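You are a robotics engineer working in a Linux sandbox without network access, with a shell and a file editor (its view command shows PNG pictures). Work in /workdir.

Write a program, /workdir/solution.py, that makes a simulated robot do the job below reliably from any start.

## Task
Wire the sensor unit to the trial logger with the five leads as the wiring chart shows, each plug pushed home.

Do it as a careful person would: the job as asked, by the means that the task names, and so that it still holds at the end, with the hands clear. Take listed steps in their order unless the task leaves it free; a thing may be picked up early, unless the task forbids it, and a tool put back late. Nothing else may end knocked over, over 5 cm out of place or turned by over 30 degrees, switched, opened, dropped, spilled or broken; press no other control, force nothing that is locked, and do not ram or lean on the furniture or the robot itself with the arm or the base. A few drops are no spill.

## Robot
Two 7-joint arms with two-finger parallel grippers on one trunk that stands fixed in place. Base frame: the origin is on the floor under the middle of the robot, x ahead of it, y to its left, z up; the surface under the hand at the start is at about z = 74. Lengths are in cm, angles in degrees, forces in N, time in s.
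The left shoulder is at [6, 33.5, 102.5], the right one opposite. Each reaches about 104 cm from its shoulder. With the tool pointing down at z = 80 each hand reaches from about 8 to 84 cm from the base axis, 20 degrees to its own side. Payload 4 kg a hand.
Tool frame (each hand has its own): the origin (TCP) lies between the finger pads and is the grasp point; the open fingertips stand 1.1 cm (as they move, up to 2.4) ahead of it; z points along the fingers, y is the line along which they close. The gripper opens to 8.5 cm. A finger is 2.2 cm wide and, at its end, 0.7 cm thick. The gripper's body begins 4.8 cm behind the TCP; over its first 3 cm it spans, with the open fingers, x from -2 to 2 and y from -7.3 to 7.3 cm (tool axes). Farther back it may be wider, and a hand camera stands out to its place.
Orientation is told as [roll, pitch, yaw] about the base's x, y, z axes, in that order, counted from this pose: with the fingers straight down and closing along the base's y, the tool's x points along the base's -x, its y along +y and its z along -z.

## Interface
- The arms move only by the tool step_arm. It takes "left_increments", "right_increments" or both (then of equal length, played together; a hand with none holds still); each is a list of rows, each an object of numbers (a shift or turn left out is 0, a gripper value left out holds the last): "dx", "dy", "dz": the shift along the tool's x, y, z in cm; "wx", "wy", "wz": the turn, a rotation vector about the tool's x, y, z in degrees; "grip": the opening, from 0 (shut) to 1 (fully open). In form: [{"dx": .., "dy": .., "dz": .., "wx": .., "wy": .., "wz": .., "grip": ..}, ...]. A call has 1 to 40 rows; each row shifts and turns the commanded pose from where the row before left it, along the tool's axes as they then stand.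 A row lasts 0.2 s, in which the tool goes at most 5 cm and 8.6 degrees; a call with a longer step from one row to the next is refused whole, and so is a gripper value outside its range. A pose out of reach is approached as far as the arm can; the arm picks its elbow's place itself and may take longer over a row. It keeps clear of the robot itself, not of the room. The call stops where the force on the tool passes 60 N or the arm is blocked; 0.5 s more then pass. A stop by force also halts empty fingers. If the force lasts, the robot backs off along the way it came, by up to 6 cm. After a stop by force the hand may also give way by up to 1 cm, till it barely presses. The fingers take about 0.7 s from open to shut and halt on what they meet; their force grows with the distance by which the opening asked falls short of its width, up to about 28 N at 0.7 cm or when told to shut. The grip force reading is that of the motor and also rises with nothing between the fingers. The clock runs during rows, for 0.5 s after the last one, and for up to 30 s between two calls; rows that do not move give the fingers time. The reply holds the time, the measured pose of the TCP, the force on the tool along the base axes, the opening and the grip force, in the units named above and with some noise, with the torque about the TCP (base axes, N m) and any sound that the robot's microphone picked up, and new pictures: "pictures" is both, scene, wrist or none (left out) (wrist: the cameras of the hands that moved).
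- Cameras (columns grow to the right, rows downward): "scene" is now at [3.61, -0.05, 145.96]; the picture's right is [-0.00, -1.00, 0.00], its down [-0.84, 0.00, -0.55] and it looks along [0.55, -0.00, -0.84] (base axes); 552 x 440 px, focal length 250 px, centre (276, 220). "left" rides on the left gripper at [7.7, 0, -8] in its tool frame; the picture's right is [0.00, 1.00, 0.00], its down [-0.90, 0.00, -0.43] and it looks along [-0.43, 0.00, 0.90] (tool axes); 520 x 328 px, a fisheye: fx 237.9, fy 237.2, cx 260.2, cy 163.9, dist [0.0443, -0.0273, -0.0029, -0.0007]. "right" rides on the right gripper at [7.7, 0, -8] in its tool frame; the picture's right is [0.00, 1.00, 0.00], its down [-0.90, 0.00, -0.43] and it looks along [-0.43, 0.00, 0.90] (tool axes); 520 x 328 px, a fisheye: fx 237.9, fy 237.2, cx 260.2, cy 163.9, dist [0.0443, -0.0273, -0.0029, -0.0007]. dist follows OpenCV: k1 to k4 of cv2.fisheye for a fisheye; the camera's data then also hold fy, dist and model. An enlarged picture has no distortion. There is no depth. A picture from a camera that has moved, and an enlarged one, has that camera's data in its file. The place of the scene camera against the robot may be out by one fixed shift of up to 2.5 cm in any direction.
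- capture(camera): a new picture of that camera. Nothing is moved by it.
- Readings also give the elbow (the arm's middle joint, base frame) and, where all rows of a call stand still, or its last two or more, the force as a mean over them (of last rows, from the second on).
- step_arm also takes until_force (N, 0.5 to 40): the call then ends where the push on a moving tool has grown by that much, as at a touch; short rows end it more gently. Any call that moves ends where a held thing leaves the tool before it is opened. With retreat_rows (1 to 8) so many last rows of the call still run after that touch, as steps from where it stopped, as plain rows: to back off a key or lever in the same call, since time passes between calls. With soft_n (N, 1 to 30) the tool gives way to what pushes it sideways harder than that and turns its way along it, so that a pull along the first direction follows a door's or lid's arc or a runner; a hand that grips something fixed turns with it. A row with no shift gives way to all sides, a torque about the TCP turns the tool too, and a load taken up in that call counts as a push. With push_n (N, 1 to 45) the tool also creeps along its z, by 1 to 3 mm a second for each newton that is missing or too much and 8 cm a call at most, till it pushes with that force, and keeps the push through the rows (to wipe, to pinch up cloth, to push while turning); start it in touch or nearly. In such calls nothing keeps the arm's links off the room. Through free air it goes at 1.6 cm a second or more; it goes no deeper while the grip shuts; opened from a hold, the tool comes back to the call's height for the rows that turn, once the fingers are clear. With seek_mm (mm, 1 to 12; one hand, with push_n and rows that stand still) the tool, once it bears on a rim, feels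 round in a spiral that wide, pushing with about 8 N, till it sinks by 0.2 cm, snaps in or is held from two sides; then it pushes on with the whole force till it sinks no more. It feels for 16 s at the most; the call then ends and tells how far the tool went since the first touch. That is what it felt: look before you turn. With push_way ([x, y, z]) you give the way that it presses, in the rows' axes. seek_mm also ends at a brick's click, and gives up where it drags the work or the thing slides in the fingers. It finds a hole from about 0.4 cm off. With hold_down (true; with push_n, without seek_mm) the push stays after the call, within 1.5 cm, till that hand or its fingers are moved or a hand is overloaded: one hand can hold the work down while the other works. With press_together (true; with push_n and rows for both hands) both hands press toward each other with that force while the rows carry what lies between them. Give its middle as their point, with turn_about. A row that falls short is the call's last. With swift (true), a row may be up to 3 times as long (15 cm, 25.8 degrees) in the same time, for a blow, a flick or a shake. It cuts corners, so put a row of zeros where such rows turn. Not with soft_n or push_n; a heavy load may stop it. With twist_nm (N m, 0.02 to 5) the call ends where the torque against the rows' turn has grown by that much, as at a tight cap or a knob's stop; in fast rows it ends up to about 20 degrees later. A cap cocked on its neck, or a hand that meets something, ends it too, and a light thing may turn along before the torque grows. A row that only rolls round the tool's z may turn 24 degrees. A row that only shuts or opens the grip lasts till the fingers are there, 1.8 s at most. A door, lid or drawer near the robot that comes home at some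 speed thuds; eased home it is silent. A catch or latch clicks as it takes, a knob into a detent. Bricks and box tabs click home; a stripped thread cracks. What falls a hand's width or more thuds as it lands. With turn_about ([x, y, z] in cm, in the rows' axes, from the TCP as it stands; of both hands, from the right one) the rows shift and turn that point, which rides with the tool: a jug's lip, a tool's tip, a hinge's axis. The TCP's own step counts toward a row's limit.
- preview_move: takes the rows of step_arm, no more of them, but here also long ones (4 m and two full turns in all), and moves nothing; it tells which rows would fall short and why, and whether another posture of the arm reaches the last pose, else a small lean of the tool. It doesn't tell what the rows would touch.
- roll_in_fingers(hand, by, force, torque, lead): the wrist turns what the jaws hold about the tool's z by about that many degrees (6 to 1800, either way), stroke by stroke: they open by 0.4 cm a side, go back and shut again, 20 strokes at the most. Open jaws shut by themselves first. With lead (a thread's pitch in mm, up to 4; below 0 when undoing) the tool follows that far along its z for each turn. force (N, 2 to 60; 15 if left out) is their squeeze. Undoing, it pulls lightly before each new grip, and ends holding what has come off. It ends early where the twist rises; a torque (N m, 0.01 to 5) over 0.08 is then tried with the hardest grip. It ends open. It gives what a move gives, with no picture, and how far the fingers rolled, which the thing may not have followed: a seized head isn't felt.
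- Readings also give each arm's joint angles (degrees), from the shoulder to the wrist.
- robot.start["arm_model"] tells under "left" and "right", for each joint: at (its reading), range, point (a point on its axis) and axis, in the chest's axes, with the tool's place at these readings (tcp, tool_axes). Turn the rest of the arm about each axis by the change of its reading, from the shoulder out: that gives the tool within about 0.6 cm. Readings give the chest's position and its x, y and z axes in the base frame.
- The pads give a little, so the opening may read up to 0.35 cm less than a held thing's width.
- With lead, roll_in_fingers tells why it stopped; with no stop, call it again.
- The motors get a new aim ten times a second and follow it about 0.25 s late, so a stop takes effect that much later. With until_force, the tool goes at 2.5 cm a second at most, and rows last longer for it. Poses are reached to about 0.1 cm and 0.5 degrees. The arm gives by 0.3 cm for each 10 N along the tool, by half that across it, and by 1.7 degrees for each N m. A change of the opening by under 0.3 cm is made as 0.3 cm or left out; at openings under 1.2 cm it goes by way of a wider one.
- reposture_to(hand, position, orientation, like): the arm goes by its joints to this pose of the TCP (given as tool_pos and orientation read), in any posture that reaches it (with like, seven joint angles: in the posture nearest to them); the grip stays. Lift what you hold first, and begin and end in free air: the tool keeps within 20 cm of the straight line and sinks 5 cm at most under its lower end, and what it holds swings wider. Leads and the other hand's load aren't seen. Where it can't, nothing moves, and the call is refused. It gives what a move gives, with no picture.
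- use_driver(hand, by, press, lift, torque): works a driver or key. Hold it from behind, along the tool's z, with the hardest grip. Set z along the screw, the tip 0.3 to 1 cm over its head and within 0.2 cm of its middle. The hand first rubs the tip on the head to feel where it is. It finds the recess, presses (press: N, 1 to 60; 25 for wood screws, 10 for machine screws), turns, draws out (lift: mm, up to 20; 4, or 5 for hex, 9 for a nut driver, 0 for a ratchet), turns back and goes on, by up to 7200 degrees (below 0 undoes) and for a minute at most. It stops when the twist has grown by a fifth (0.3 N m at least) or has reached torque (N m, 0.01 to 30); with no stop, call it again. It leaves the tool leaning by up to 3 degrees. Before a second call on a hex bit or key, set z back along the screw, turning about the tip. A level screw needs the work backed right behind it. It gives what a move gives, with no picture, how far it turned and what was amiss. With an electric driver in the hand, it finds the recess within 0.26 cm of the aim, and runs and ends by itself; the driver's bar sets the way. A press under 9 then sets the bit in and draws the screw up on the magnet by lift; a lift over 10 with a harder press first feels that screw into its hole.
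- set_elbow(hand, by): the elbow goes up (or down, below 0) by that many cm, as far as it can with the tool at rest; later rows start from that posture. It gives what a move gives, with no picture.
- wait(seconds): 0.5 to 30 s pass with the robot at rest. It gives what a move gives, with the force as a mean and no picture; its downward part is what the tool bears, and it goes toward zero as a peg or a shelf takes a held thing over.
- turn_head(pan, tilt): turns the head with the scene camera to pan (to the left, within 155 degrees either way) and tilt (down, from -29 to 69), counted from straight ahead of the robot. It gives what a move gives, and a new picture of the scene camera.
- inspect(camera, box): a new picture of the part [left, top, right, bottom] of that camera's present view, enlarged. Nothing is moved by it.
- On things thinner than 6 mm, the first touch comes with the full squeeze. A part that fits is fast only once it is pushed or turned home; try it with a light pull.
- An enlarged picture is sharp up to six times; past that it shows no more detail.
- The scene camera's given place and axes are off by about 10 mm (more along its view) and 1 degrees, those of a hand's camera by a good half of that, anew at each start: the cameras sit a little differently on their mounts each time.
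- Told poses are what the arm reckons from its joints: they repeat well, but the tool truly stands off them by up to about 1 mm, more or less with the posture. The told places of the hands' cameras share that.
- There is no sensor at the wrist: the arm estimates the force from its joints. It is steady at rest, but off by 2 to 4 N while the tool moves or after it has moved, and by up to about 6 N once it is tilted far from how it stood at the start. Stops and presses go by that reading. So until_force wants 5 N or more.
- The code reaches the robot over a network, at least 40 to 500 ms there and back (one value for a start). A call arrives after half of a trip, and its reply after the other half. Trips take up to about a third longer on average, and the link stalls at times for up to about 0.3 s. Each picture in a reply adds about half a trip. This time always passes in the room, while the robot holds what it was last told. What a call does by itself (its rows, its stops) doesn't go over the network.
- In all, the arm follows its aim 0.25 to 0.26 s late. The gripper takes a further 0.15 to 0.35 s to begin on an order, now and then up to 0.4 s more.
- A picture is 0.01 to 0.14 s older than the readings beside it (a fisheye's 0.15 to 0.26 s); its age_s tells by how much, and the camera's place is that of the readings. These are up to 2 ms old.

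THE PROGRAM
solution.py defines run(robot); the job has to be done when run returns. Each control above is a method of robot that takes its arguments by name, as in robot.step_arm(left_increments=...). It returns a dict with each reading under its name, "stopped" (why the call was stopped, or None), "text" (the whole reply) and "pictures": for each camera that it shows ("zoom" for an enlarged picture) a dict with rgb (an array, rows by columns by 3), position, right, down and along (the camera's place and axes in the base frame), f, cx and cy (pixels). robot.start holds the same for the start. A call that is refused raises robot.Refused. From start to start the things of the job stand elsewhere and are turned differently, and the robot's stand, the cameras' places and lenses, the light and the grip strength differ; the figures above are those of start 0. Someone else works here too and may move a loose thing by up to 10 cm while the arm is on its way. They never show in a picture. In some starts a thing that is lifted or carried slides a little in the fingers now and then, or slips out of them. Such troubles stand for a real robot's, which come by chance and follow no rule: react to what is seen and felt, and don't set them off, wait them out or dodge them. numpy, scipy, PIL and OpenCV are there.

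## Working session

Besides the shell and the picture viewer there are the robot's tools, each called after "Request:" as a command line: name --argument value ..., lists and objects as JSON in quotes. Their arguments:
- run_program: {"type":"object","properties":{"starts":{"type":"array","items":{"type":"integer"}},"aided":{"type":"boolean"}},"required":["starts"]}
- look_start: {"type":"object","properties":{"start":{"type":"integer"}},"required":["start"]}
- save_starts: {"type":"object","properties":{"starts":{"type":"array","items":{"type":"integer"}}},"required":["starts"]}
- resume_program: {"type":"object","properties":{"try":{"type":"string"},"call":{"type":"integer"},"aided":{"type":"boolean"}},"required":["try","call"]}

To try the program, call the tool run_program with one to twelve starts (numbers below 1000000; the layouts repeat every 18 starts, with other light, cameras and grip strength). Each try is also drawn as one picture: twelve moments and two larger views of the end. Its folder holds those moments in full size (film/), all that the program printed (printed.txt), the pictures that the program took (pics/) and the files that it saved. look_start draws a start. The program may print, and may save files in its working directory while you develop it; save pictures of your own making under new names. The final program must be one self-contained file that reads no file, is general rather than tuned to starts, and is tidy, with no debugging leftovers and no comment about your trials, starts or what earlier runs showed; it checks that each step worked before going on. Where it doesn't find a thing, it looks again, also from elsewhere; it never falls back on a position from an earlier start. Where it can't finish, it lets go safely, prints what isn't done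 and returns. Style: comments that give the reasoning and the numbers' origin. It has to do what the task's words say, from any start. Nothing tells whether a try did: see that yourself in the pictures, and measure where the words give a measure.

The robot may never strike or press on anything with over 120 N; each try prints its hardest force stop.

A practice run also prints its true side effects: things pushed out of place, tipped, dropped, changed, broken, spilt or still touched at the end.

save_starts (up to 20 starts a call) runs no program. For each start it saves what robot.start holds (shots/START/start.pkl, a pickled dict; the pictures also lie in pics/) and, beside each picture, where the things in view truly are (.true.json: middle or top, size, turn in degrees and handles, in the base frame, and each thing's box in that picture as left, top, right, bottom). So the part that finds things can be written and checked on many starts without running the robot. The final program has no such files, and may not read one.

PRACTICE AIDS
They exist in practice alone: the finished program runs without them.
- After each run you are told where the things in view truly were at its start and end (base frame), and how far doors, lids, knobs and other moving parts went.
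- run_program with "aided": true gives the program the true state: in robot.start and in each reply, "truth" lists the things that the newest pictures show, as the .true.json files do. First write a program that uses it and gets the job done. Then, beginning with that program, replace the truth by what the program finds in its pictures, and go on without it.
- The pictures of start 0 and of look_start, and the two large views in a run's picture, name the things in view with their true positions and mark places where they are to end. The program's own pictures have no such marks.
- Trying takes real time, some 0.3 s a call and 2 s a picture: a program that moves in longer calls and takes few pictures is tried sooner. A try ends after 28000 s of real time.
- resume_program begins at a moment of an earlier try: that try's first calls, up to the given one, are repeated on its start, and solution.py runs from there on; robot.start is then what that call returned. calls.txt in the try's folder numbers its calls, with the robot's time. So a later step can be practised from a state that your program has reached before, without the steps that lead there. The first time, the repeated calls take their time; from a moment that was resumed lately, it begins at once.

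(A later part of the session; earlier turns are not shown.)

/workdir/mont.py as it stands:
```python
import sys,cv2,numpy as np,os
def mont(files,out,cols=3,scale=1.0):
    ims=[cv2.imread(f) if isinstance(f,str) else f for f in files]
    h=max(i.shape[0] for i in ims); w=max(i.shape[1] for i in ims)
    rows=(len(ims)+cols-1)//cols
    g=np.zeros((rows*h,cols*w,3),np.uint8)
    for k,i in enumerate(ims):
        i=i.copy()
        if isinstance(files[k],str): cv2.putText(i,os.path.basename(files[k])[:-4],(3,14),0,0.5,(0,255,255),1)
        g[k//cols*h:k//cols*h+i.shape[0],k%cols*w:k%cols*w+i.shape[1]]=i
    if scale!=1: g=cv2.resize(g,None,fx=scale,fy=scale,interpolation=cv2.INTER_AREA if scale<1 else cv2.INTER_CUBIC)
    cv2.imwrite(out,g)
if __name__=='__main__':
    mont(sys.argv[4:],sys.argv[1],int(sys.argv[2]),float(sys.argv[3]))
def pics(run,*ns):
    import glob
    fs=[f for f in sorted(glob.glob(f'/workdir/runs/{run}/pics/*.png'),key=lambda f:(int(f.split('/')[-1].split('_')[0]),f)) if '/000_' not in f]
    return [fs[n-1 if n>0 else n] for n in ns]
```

Request:
run_program --starts '[84600,85700,86800,87900,89000,90100,91200,92300,93399,94498,95597,96679]'

```text
start 84600: the program ran to its end; ended at 921 s after 462 calls; force stops 0; side effects: none; picture: runs/040_start84600/film.png
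truly, at the start (base frame, cm): red lead middle [47.8, -4.7, 74.3]; red plug middle [54.2, 19.1, 74.7], turned 151.0 degrees; red plug middle [45.8, -29.5, 74.7], turned -3.0 degrees; blue lead middle [55.8, -4.4, 74.3]; blue plug middle [60.9, 19.9, 74.7], turned 169.0 degrees; blue plug middle [51.1, -28.8, 74.7], turned -11.0 degrees; yellow lead middle [46.7, 15.2, 74.3]; yellow plug middle [51.2, 39.6, 74.7], turned 169.0 degrees; yellow plug middle [42.9, -9.2, 74.7], turned -8.0 degrees; green lead middle [56.7, 8.0, 74.4]; green plug middle [55.6, 32.9, 74.7], turned -177.0 degrees; green plug middle [59.3, -16.7, 74.7], turned 8.0 degrees; white lead middle [48.0, 6.0, 74.5]; white plug middle [46.9, 30.3, 74.7], turned -175.0 degrees; white plug middle [44.1, -18.3, 74.7], turned -10.0 degrees; trial logger middle [70.8, -7.9, 76.4], turned -104.0 degrees
truly, at the end (base frame, cm): red lead middle [76.6, 11.1, 88.3]; red plug middle [71.9, 25.1, 79.4], turned 38.0 degrees; red plug middle [71.8, -4.0, 79.4], turned 162.0 degrees; blue lead middle [74.4, 7.4, 83.2]; blue plug middle [71.8, 21.1, 79.4], turned 0.0 degrees; blue plug middle [72.8, -0.1, 79.4], turned 113.0 degrees; yellow lead middle [76.0, 1.2, 87.6]; yellow plug middle [71.6, 17.1, 79.4], turned -6.0 degrees; yellow plug middle [69.9, -11.8, 79.4], turned 132.0 degrees; green lead middle [73.9, -0.1, 89.4]; green plug middle [71.5, 13.1, 79.4], turned 40.0 degrees; green plug middle [68.9, -15.6, 79.4], turned 174.0 degrees; white lead middle [78.4, -1.0, 87.1]; white plug middle [71.4, 9.1, 79.4], turned 7.0 degrees; white plug middle [70.8, -7.9, 79.4], turned 144.0 degrees

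start 85700: the program ran to its end; ended at 833 s after 462 calls; force stops 0; side effects: none; picture: runs/040_start85700/film.png
truly, at the start (base frame, cm): red lead middle [40.8, 10.3, 74.3]; red plug middle [40.0, 35.1, 74.7], turned -179.0 degrees; red plug middle [41.6, -14.6, 74.7], turned 2.0 degrees; blue lead middle [53.5, 11.5, 74.3]; blue plug middle [55.0, 36.4, 74.7], turned 176.0 degrees; blue plug middle [52.1, -13.3, 74.7], turned -3.0 degrees; yellow lead middle [31.5, 9.5, 74.3]; yellow plug middle [30.5, 34.4, 74.7], turned -178.0 degrees; yellow plug middle [32.4, -15.4, 74.7], turned 3.0 degrees; green lead middle [48.3, -1.5, 74.3]; green plug middle [44.9, 23.2, 74.7], turned -173.0 degrees; green plug middle [51.7, -26.1, 74.7], turned 8.0 degrees; white lead middle [35.6, -4.8, 74.3]; white plug middle [34.5, 20.0, 74.7], turned -178.0 degrees; white plug middle [36.8, -29.7, 74.7], turned 3.0 degrees; trial logger middle [64.4, -6.8, 76.4], turned -81.0 degrees
truly, at the end (base frame, cm): red lead middle [67.6, 11.3, 87.0]; red plug middle [60.1, 26.2, 79.4], turned -2.0 degrees; red plug middle [63.7, -2.8, 79.4], turned 149.0 degrees; blue lead middle [65.8, 9.6, 87.2]; blue plug middle [59.9, 22.2, 79.4], turned 4.0 degrees; blue plug middle [63.1, 1.1, 79.4], turned 128.0 degrees; yellow lead middle [68.0, 4.3, 86.8]; yellow plug middle [59.8, 18.2, 79.4], turned -11.0 degrees; yellow plug middle [65.0, -10.7, 79.4], turned -141.0 degrees; green lead middle [66.4, 2.1, 88.8]; green plug middle [59.6, 14.2, 79.4], turned 38.0 degrees; green plug middle [65.6, -14.7, 79.4], turned -168.0 degrees; white lead middle [67.9, 6.0, 87.1]; white plug middle [59.4, 10.2, 79.4], turned 37.0 degrees; white plug middle [64.4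, -6.8, 79.4], turned -167.0 degrees

start 86800: the program ran to its end; ended at 872 s after 511 calls; force stops 0; side effects: none; picture: runs/040_start86800/film.png
truly, at the start (base frame, cm): red lead middle [47.8, -1.4, 74.4]; red plug middle [52.8, 22.9, 74.7], turned 168.0 degrees; red plug middle [44.3, -25.9, 74.7], turned -8.0 degrees; blue lead middle [59.3, 12.9, 74.3]; blue plug middle [59.3, 37.8, 74.7], turned 179.0 degrees; blue plug middle [59.3, -12.0, 74.7], turned 0.0 degrees; yellow lead middle [40.7, 7.3, 74.3]; yellow plug middle [41.5, 32.1, 74.7], turned 178.0 degrees; yellow plug middle [39.9, -17.6, 74.7], turned -1.0 degrees; green lead middle [53.3, 9.3, 74.3]; green plug middle [55.6, 33.8, 74.7], turned -6.0 degrees; green plug middle [49.8, -15.2, 74.7], turned 175.0 degrees; white lead middle [50.1, 1.6, 74.4]; white plug middle [45.7, 26.1, 74.7], turned -173.0 degrees; white plug middle [56.1, -22.5, 74.7], turned 20.0 degrees; sensor unit middle [69.9, 22.3, 76.4], turned -85.0 degrees
truly, at the end (base frame, cm): red lead middle [75.1, 15.9, 87.8]; red plug middle [69.2, 30.2, 79.4], turned -33.0 degrees; red plug middle [70.0, 1.4, 79.4], turned 169.0 degrees; blue lead middle [70.8, 20.0, 85.2]; blue plug middle [69.5, 26.3, 79.4], turned 69.0 degrees; blue plug middle [70.2, 5.4, 79.4], turned 171.0 degrees; yellow lead middle [74.8, 9.5, 87.1]; yellow plug middle [69.9, 22.3, 79.4], turned 33.0 degrees; yellow plug middle [69.7, -6.6, 79.4], turned -174.0 degrees; green lead middle [74.4, 2.4, 87.8]; green plug middle [70.2, 18.3, 79.4], turned 6.0 degrees; green plug middle [69.6, -10.6, 79.4], turned 129.0 degrees; white lead middle [77.1, 8.4, 87.8]; white plug middle [70.6, 14.3, 79.4], turned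 18.0 degrees; white plug middle [69.9, -2.6, 79.4], turned -171.0 degrees

start 87900: the program ran to its end; ended at 850 s after 510 calls; force stops 0; side effects: none; picture: runs/040_start87900/film.png
truly, at the start (base frame, cm): red lead middle [44.9, -5.0, 74.3]; red plug middle [45.5, 19.7, 74.7], turned 0.0 degrees; red plug middle [43.1, -29.7, 74.7], turned 178.0 degrees; blue lead middle [56.0, -2.2, 74.3]; blue plug middle [55.2, 22.7, 74.7], turned -179.0 degrees; blue plug middle [56.9, -27.1, 74.7], turned 2.0 degrees; yellow lead middle [36.8, 6.0, 74.3]; yellow plug middle [37.2, 30.9, 74.7], turned 179.0 degrees; yellow plug middle [36.5, -18.9, 74.7], turned 0.0 degrees; green lead middle [61.6, 15.5, 74.3]; green plug middle [65.0, 40.2, 74.7], turned 169.0 degrees; green plug middle [58.1, -9.2, 74.7], turned -6.0 degrees; white lead middle [45.3, 6.2, 74.3]; white plug middle [41.3, 30.8, 74.7], turned -173.0 degrees; white plug middle [48.3, -18.5, 74.7], turned 1.0 degrees; trial logger middle [67.2, -6.9, 76.4], turned -89.0 degrees
truly, at the end (base frame, cm): red lead middle [66.5, 11.8, 83.8]; red plug middle [65.1, 26.2, 79.4], turned -16.0 degrees; red plug middle [67.1, -2.9, 79.4], turned 177.0 degrees; blue lead middle [67.6, 8.2, 82.8]; blue plug middle [65.1, 22.2, 79.4], turned -95.0 degrees; blue plug middle [67.0, 1.1, 79.4], turned -179.0 degrees; yellow lead middle [71.7, 3.7, 87.8]; yellow plug middle [65.1, 18.2, 79.4], turned -7.0 degrees; yellow plug middle [67.3, -10.9, 79.4], turned 169.0 degrees; green lead middle [69.5, 2.2, 87.6]; green plug middle [65.1, 14.2, 79.4], turned 2.0 degrees; green plug middle [67.4, -14.9, 79.4], turned -114.0 degrees; white lead middle [73.4, 2.0, 87.9]; white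 plug middle [65.1, 10.2, 79.4], turned -6.0 degrees; white plug middle [67.2, -6.9, 79.4], turned 176.0 degrees

start 89000: the program ran to its end; ended at 840 s after 500 calls; force stops 0; side effects: none; picture: runs/040_start89000/film.png
truly, at the start (base frame, cm): red lead middle [46.1, -6.6, 74.3]; red plug middle [42.3, 18.0, 74.7], turned 1.0 degrees; red plug middle [49.2, -31.4, 74.7], turned -173.0 degrees; blue lead middle [58.1, -1.5, 74.2]; blue plug middle [54.6, 23.2, 74.7], turned -172.0 degrees; blue plug middle [61.8, -26.1, 75.0], turned 53.0 degrees; yellow lead middle [31.9, 2.7, 74.3]; yellow plug middle [31.2, 27.6, 74.7], turned -179.0 degrees; yellow plug middle [32.6, -22.2, 74.7], turned 2.0 degrees; green lead middle [50.3, 14.2, 74.3]; green plug middle [48.3, 39.0, 74.7], turned -176.0 degrees; green plug middle [52.4, -10.7, 74.7], turned 5.0 degrees; white lead middle [43.5, 13.9, 74.3]; white plug middle [43.5, 38.8, 74.7], turned 180.0 degrees; white plug middle [43.5, -11.0, 74.7], turned 0.0 degrees; sensor unit middle [62.7, 16.4, 76.4], turned -89.0 degrees
truly, at the end (base frame, cm): red lead middle [68.3, 9.7, 86.6]; red plug middle [62.6, 24.4, 79.4], turned 15.0 degrees; red plug middle [62.9, -5.5, 79.4], turned 169.0 degrees; blue lead middle [64.6, 7.3, 83.5]; blue plug middle [62.6, 20.4, 79.4], turned -118.0 degrees; blue plug middle [63.0, -1.5, 79.4], turned 176.0 degrees; yellow lead middle [68.1, 0.7, 86.4]; yellow plug middle [62.7, 16.4, 79.4], turned -8.0 degrees; yellow plug middle [62.6, -13.5, 79.4], turned 138.0 degrees; green lead middle [66.0, -0.3, 87.0]; green plug middle [62.4, -17.5, 79.4], turned -87.0 degrees; white lead middle [69.0, 2.7, 85.1]; white plug middle [62.9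, 8.4, 79.4], turned 3.0 degrees; white plug middle [62.7, -9.5, 79.4], turned -100.0 degrees

start 90100: the program ran to its end; ended at 797 s after 443 calls; force stops 0; side effects: none; picture: runs/040_start90100/film.png
truly, at the start (base frame, cm): red lead middle [53.6, -12.0, 74.4]; red plug middle [46.9, 11.8, 74.7], turned 12.0 degrees; red plug middle [57.1, -36.6, 74.7], turned -175.0 degrees; blue lead middle [51.1, -10.1, 74.3]; blue plug middle [57.2, 13.6, 74.7], turned 169.0 degrees; blue plug middle [47.8, -33.9, 74.7], turned 8.0 degrees; yellow lead middle [36.0, -10.8, 74.3]; yellow plug middle [34.5, 14.1, 74.7], turned -177.0 degrees; yellow plug middle [37.6, -35.6, 74.7], turned 4.0 degrees; green lead middle [50.0, 2.2, 74.5]; green plug middle [54.3, 26.3, 74.7], turned -5.0 degrees; green plug middle [51.4, -21.4, 74.7], turned -148.0 degrees; white lead middle [44.2, 5.8, 74.3]; white plug middle [44.1, 30.7, 74.7], turned 180.0 degrees; white plug middle [44.3, -19.1, 74.7], turned 1.0 degrees; trial logger middle [68.2, -13.0, 76.4], turned -94.0 degrees
truly, at the end (base frame, cm): red lead middle [74.9, 4.9, 88.4]; red plug middle [71.4, 20.1, 79.4], turned -44.0 degrees; red plug middle [68.4, -9.0, 79.4], turned 166.0 degrees; blue lead middle [70.3, 2.5, 83.6]; blue plug middle [70.3, 16.3, 79.4], turned -148.0 degrees; blue plug middle [68.7, -5.0, 79.4], turned 168.0 degrees; yellow lead middle [73.8, -2.1, 87.9]; yellow plug middle [69.2, 12.4, 79.4], turned 23.0 degrees; yellow plug middle [67.9, -17.0, 79.4], turned -176.0 degrees; green lead middle [72.5, -6.9, 88.5]; green plug middle [68.1, 8.6, 79.4], turned -4.0 degrees; green plug middle [67.7, -21.0, 79.4], turned 139.0 degrees; white lead middle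 [74.5, -3.4, 87.1]; white plug middle [67.0, 4.7, 79.4], turned -25.0 degrees; white plug middle [68.2, -13.0, 79.4], turned 167.0 degrees

start 91200: the program ran to its end; ended at 858 s after 445 calls; force stops 0; side effects: none; picture: runs/040_start91200/film.png
truly, at the start (base frame, cm): red lead middle [35.5, 10.5, 74.3]; red plug middle [37.0, 35.4, 74.7], turned 174.0 degrees; red plug middle [34.9, -14.4, 74.7], turned -1.0 degrees; blue lead middle [44.9, 18.6, 74.3]; blue plug middle [45.2, 43.5, 74.7], turned 179.0 degrees; blue plug middle [44.7, -6.3, 74.7], turned 0.0 degrees; yellow lead middle [33.3, 24.6, 74.3]; yellow plug middle [38.2, 49.0, 74.7], turned 168.0 degrees; yellow plug middle [28.5, 0.2, 74.7], turned -11.0 degrees; green lead middle [41.0, 9.6, 74.3]; green plug middle [42.5, 34.4, 74.7], turned 176.0 degrees; green plug middle [39.6, -15.3, 74.7], turned -3.0 degrees; white lead middle [28.4, 13.6, 74.3]; white plug middle [30.3, 38.4, 74.7], turned 175.0 degrees; white plug middle [26.6, -11.2, 74.7], turned -4.0 degrees; trial logger middle [56.5, 1.7, 76.4], turned -106.0 degrees
truly, at the end (base frame, cm): red lead middle [62.3, 21.1, 87.8]; red plug middle [57.2, 34.7, 79.4], turned 15.0 degrees; red plug middle [57.6, 5.6, 79.4], turned 164.0 degrees; blue lead middle [62.1, 16.5, 87.0]; blue plug middle [56.9, 30.7, 79.4], turned -2.0 degrees; blue plug middle [58.8, 9.4, 79.4], turned 105.0 degrees; yellow lead middle [55.9, 14.4, 81.4]; yellow plug middle [56.6, 26.7, 79.4], turned 18.0 degrees; yellow plug middle [55.4, -2.1, 79.4], turned -150.0 degrees; green lead middle [61.4, 9.1, 86.5]; green plug middle [56.3, 22.7, 79.4], turned 14.0 degrees; green plug middle [54.3, -6.0, 79.4], turned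 169.0 degrees; white lead middle [63.7, 12.9, 85.8]; white plug middle [56.0, 18.7, 79.4], turned 32.0 degrees; white plug middle [56.5, 1.7, 79.4], turned 171.0 degrees; sensor unit middle [56.6, 26.7, 76.4], turned -94.0 degrees

start 92300: the program ran to its end; ended at 846 s after 466 calls; force stops 0; side effects: none; picture: runs/040_start92300/film.png
truly, at the start (base frame, cm): red lead middle [46.2, 4.7, 74.3]; red plug middle [46.0, 29.6, 74.7], turned -180.0 degrees; red plug middle [46.5, -20.2, 74.7], turned 1.0 degrees; blue lead middle [57.3, 4.9, 74.3]; blue plug middle [57.9, 29.8, 74.7], turned 178.0 degrees; blue plug middle [56.9, -20.0, 74.7], turned -1.0 degrees; yellow lead middle [41.0, -9.4, 74.3]; yellow plug middle [39.1, 15.5, 74.7], turned -176.0 degrees; yellow plug middle [43.1, -34.2, 74.7], turned 6.0 degrees; green lead middle [54.5, -4.1, 74.3]; green plug middle [53.4, 20.7, 74.7], turned -178.0 degrees; green plug middle [55.7, -29.0, 74.7], turned 3.0 degrees; white lead middle [42.7, 1.2, 74.3]; white plug middle [42.6, 26.0, 74.7], turned 179.0 degrees; white plug middle [43.5, -23.7, 74.7], turned 4.0 degrees; trial logger middle [66.3, -13.1, 76.4], turned -99.0 degrees
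truly, at the end (base frame, cm): red lead middle [72.0, 6.2, 87.9]; red plug middle [67.5, 20.1, 79.4], turned 58.0 degrees; red plug middle [66.9, -9.1, 79.4], turned 171.0 degrees; blue lead middle [69.5, 0.8, 86.3]; blue plug middle [68.2, 16.2, 79.4], turned 4.0 degrees; blue plug middle [67.6, -5.2, 79.4], turned 138.0 degrees; yellow lead middle [72.4, -1.5, 87.4]; yellow plug middle [68.9, 12.2, 79.4], turned 3.0 degrees; yellow plug middle [65.6, -17.0, 79.4], turned 179.0 degrees; green lead middle [72.4, -7.7, 87.2]; green plug middle [69.6, 8.3, 79.4], turned 16.0 degrees; green plug middle [65.0, -21.0, 79.4], turned 125.0 degrees; white lead middle [75.5, -7.0, 84.7]; white plug middle [70.3, 4.4, 79.4], turned 11.0 degrees; white plug middle [66.3, -13.1, 79.4], turned 127.0 degrees

start 93399: the program ran to its end; ended at 902 s after 515 calls; force stops 0; side effects: none; picture: runs/040_start93399/film.png
truly, at the start (base frame, cm): red lead middle [43.4, -16.4, 74.3]; red plug middle [42.8, 8.5, 74.7], turned -179.0 degrees; red plug middle [44.0, -41.3, 74.7], turned 2.0 degrees; blue lead middle [59.0, -14.7, 74.3]; blue plug middle [53.8, 9.7, 74.7], turned 13.0 degrees; blue plug middle [63.9, -39.1, 74.7], turned -170.0 degrees; yellow lead middle [29.9, -5.7, 74.3]; yellow plug middle [30.3, 19.2, 74.7], turned 179.0 degrees; yellow plug middle [29.5, -30.7, 74.7], turned 1.0 degrees; green lead middle [39.5, -14.8, 74.3]; green plug middle [40.7, 10.1, 74.7], turned 174.0 degrees; green plug middle [39.4, -39.7, 74.7], turned 0.0 degrees; white lead middle [37.0, 0.4, 74.3]; white plug middle [37.3, 25.2, 74.7], turned 177.0 degrees; white plug middle [30.3, -23.1, 74.8], turned 20.0 degrees; trial logger middle [59.3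, -18.4, 76.5], turned -87.0 degrees
truly, at the end (base frame, cm): red lead middle [64.7, -0.8, 89.5]; red plug middle [62.7, 14.9, 79.4], turned -96.0 degrees; red plug middle [59.2, -14.4, 79.4], turned -177.0 degrees; blue lead middle [63.3, -3.4, 83.3]; blue plug middle [62.7, 10.9, 79.4], turned -158.0 degrees; blue plug middle [59.0, -10.4, 79.4], turned 173.0 degrees; yellow lead middle [66.1, -8.9, 88.3]; yellow plug middle [62.8, 6.9, 79.4], turned 2.0 degrees; yellow plug middle [59.6, -22.4, 79.4], turned 156.0 degrees; green lead middle [65.0, -10.8, 89.4]; green plug middle [62.9, 2.9, 79.4], turned 30.0 degrees; green plug middle [59.8, -26.4, 79.4], turned -178.0 degrees; white lead middle [68.0, -12.4, 87.6]; white plug middle [63.0, -1.1, 79.4], turned -5.0 degrees; white plug middle [59.4, -18.4, 79.4], turned 137.0 degrees

start 94498: the program ran to its end; ended at 830 s after 487 calls; force stops 0; side effects: none; picture: runs/040_start94498/film.png
truly, at the start (base frame, cm): red lead middle [46.7, -4.5, 74.3]; red plug middle [44.2, 20.3, 74.7], turned -175.0 degrees; red plug middle [49.3, -29.2, 74.7], turned 6.0 degrees; blue lead middle [55.6, 5.4, 74.3]; blue plug middle [56.7, 30.3, 74.7], turned 177.0 degrees; blue plug middle [54.6, -19.5, 74.7], turned -2.0 degrees; yellow lead middle [34.2, 7.3, 74.3]; yellow plug middle [34.4, 32.2, 74.7], turned 179.0 degrees; yellow plug middle [34.0, -17.6, 74.7], turned 0.0 degrees; green lead middle [50.4, 6.5, 74.3]; green plug middle [50.8, 31.4, 74.7], turned 179.0 degrees; green plug middle [50.1, -18.4, 74.7], turned 0.0 degrees; white lead middle [38.7, -0.1, 74.3]; white plug middle [39.7, 24.8, 74.7], turned 177.0 degrees; white plug middle [37.8, -25.0, 74.7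], turned -2.0 degrees; sensor unit middle [65.7, 17.1, 76.4], turned -85.0 degrees
truly, at the end (base frame, cm): red lead middle [69.1, 11.3, 88.7]; red plug middle [65.1, 25.1, 79.4], turned 29.0 degrees; red plug middle [64.7, -4.7, 79.4], turned -166.0 degrees; blue lead middle [66.1, 14.0, 84.6]; blue plug middle [65.4, 21.1, 79.4], turned 34.0 degrees; blue plug middle [63.8, -0.8, 79.4], turned -173.0 degrees; yellow lead middle [71.0, 1.6, 88.2]; yellow plug middle [65.7, 17.1, 79.4], turned -3.0 degrees; yellow plug middle [66.4, -12.5, 79.4], turned -175.0 degrees; green lead middle [66.9, -1.3, 85.7]; green plug middle [66.0, 13.1, 79.4], turned 1.0 degrees; green plug middle [67.3, -16.4, 79.4], turned 177.0 degrees; white lead middle [71.9, 3.1, 89.1]; white plug middle [66.3, 9.2, 79.4], turned 14.0 degrees; white plug middle [65.6, -8.6, 79.4], turned -167.0 degrees

start 95597: the program ran to its end; ended at 843 s after 492 calls; force stops 0; side effects: none; picture: runs/040_start95597/film.png
truly, at the start (base frame, cm): red lead middle [46.3, -2.2, 74.3]; red plug middle [47.0, 22.7, 74.7], turned 178.0 degrees; red plug middle [45.6, -27.0, 74.7], turned -1.0 degrees; blue lead middle [55.3, -5.4, 74.3]; blue plug middle [54.3, 19.5, 74.7], turned -178.0 degrees; blue plug middle [56.4, -30.3, 74.7], turned 3.0 degrees; yellow lead middle [35.2, -6.3, 74.3]; yellow plug middle [35.2, 18.6, 74.7], turned 180.0 degrees; yellow plug middle [35.3, -31.2, 74.7], turned 1.0 degrees; green lead middle [48.7, -11.6, 74.3]; green plug middle [48.2, 13.3, 74.7], turned -179.0 degrees; green plug middle [49.3, -36.5, 74.7], turned 2.0 degrees; white lead middle [40.2, -8.1, 74.3]; white plug middle [40.8, 16.8, 74.7], turned 178.0 degrees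; white plug middle [39.6, -33.0, 74.7], turned -1.0 degrees; trial logger middle [65.0, -17.5, 76.4], turned -90.0 degrees
truly, at the end (base frame, cm): red lead middle [69.4, 1.0, 87.7]; red plug middle [62.8, 15.7, 79.4], turned -3.0 degrees; red plug middle [65.0, -13.5, 79.4], turned 153.0 degrees; blue lead middle [64.3, 2.1, 84.5]; blue plug middle [62.9, 11.7, 79.4], turned 45.0 degrees; blue plug middle [65.0, -9.5, 79.4], turned -177.0 degrees; yellow lead middle [70.0, -6.7, 86.1]; yellow plug middle [63.0, 7.7, 79.4], turned -9.0 degrees; yellow plug middle [65.0, -21.5, 79.4], turned -162.0 degrees; green lead middle [68.4, -11.0, 89.2]; green plug middle [63.0, 3.7, 79.4], turned -3.0 degrees; green plug middle [65.0, -25.5, 79.4], turned 155.0 degrees; white lead middle [71.0, -9.9, 88.1]; white plug middle [63.1, -0.3, 79.4], turned 1.0 degrees; white plug middle [65.0, -17.5, 79.4], turned 134.0 degrees

start 96679: the program ran to its end; ended at 825 s after 451 calls; force stops 0; side effects: none; picture: runs/040_start96679/film.png
truly, at the start (base frame, cm): red lead middle [36.3, -16.6, 74.3]; red plug middle [36.3, 8.3, 74.7], turned 179.0 degrees; red plug middle [36.3, -41.5, 74.7], turned 0.0 degrees; blue lead middle [46.5, -7.6, 74.3]; blue plug middle [45.8, 16.2, 74.7], turned 17.0 degrees; blue plug middle [47.3, -31.1, 74.7], turned -157.0 degrees; yellow lead middle [26.7, -13.4, 74.3]; yellow plug middle [28.0, 11.4, 74.7], turned 177.0 degrees; yellow plug middle [25.5, -38.3, 74.7], turned -2.0 degrees; green lead middle [45.2, 1.2, 74.4]; green plug middle [42.0, 25.9, 74.7], turned -173.0 degrees; green plug middle [48.5, -23.4, 74.7], turned 8.0 degrees; white lead middle [33.3, -5.8, 74.3]; white plug middle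 [32.7, 18.9, 74.7], turned 3.0 degrees; white plug middle [27.4, -29.5, 74.8], turned 136.0 degrees; sensor unit middle [56.0, 8.2, 76.4], turned -97.0 degrees
truly, at the end (base frame, cm): red lead middle [56.7, 1.4, 83.0]; red plug middle [57.0, 16.2, 79.4], turned -53.0 degrees; red plug middle [57.4, -13.2, 79.4], turned 175.0 degrees; blue lead middle [57.4, 2.6, 83.9]; blue plug middle [56.5, 12.2, 79.4], turned 18.0 degrees; blue plug middle [57.5, -9.2, 79.4], turned 172.0 degrees; yellow lead middle [60.9, -4.6, 87.9]; yellow plug middle [57.0, -21.2, 79.4], turned -173.0 degrees; green lead middle [60.6, -10.5, 89.0]; green plug middle [55.5, 4.3, 79.4], turned -6.0 degrees; green plug middle [56.9, -25.2, 79.4], turned 155.0 degrees; white lead middle [63.0, -9.5, 88.4]; white plug middle [55.0, 0.3, 79.4], turned 1.0 degrees; white plug middle [57.2, -17.2, 79.4], turned 136.0 degrees
```

```bash
cd /workdir && for d in runs/040_start*; do echo "$d: $(cat $d/printed.txt | tr '\n' '|')"; done; python3 - <<'EOF'
import glob
from mont import mont
fs=[]
for k in (89000,96679):
    f=[f for f in sorted(glob.glob(f'/workdir/runs/040_start{k}/pics/*.png'),key=lambda f:(int(f.split('/')[-1].split('_')[0]),f))]
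    fs+=f[-2:]
mont(fs,'v/a.png',2,1.2)
EOF
```

```text
runs/040_start84600: 
runs/040_start85700: 
runs/040_start86800: 
runs/040_start87900: 
runs/040_start89000: 
runs/040_start90100: 
runs/040_start91200: 
runs/040_start92300: 
runs/040_start93399: 
runs/040_start94498: 
runs/040_start95597: 
runs/040_start96679: 
```

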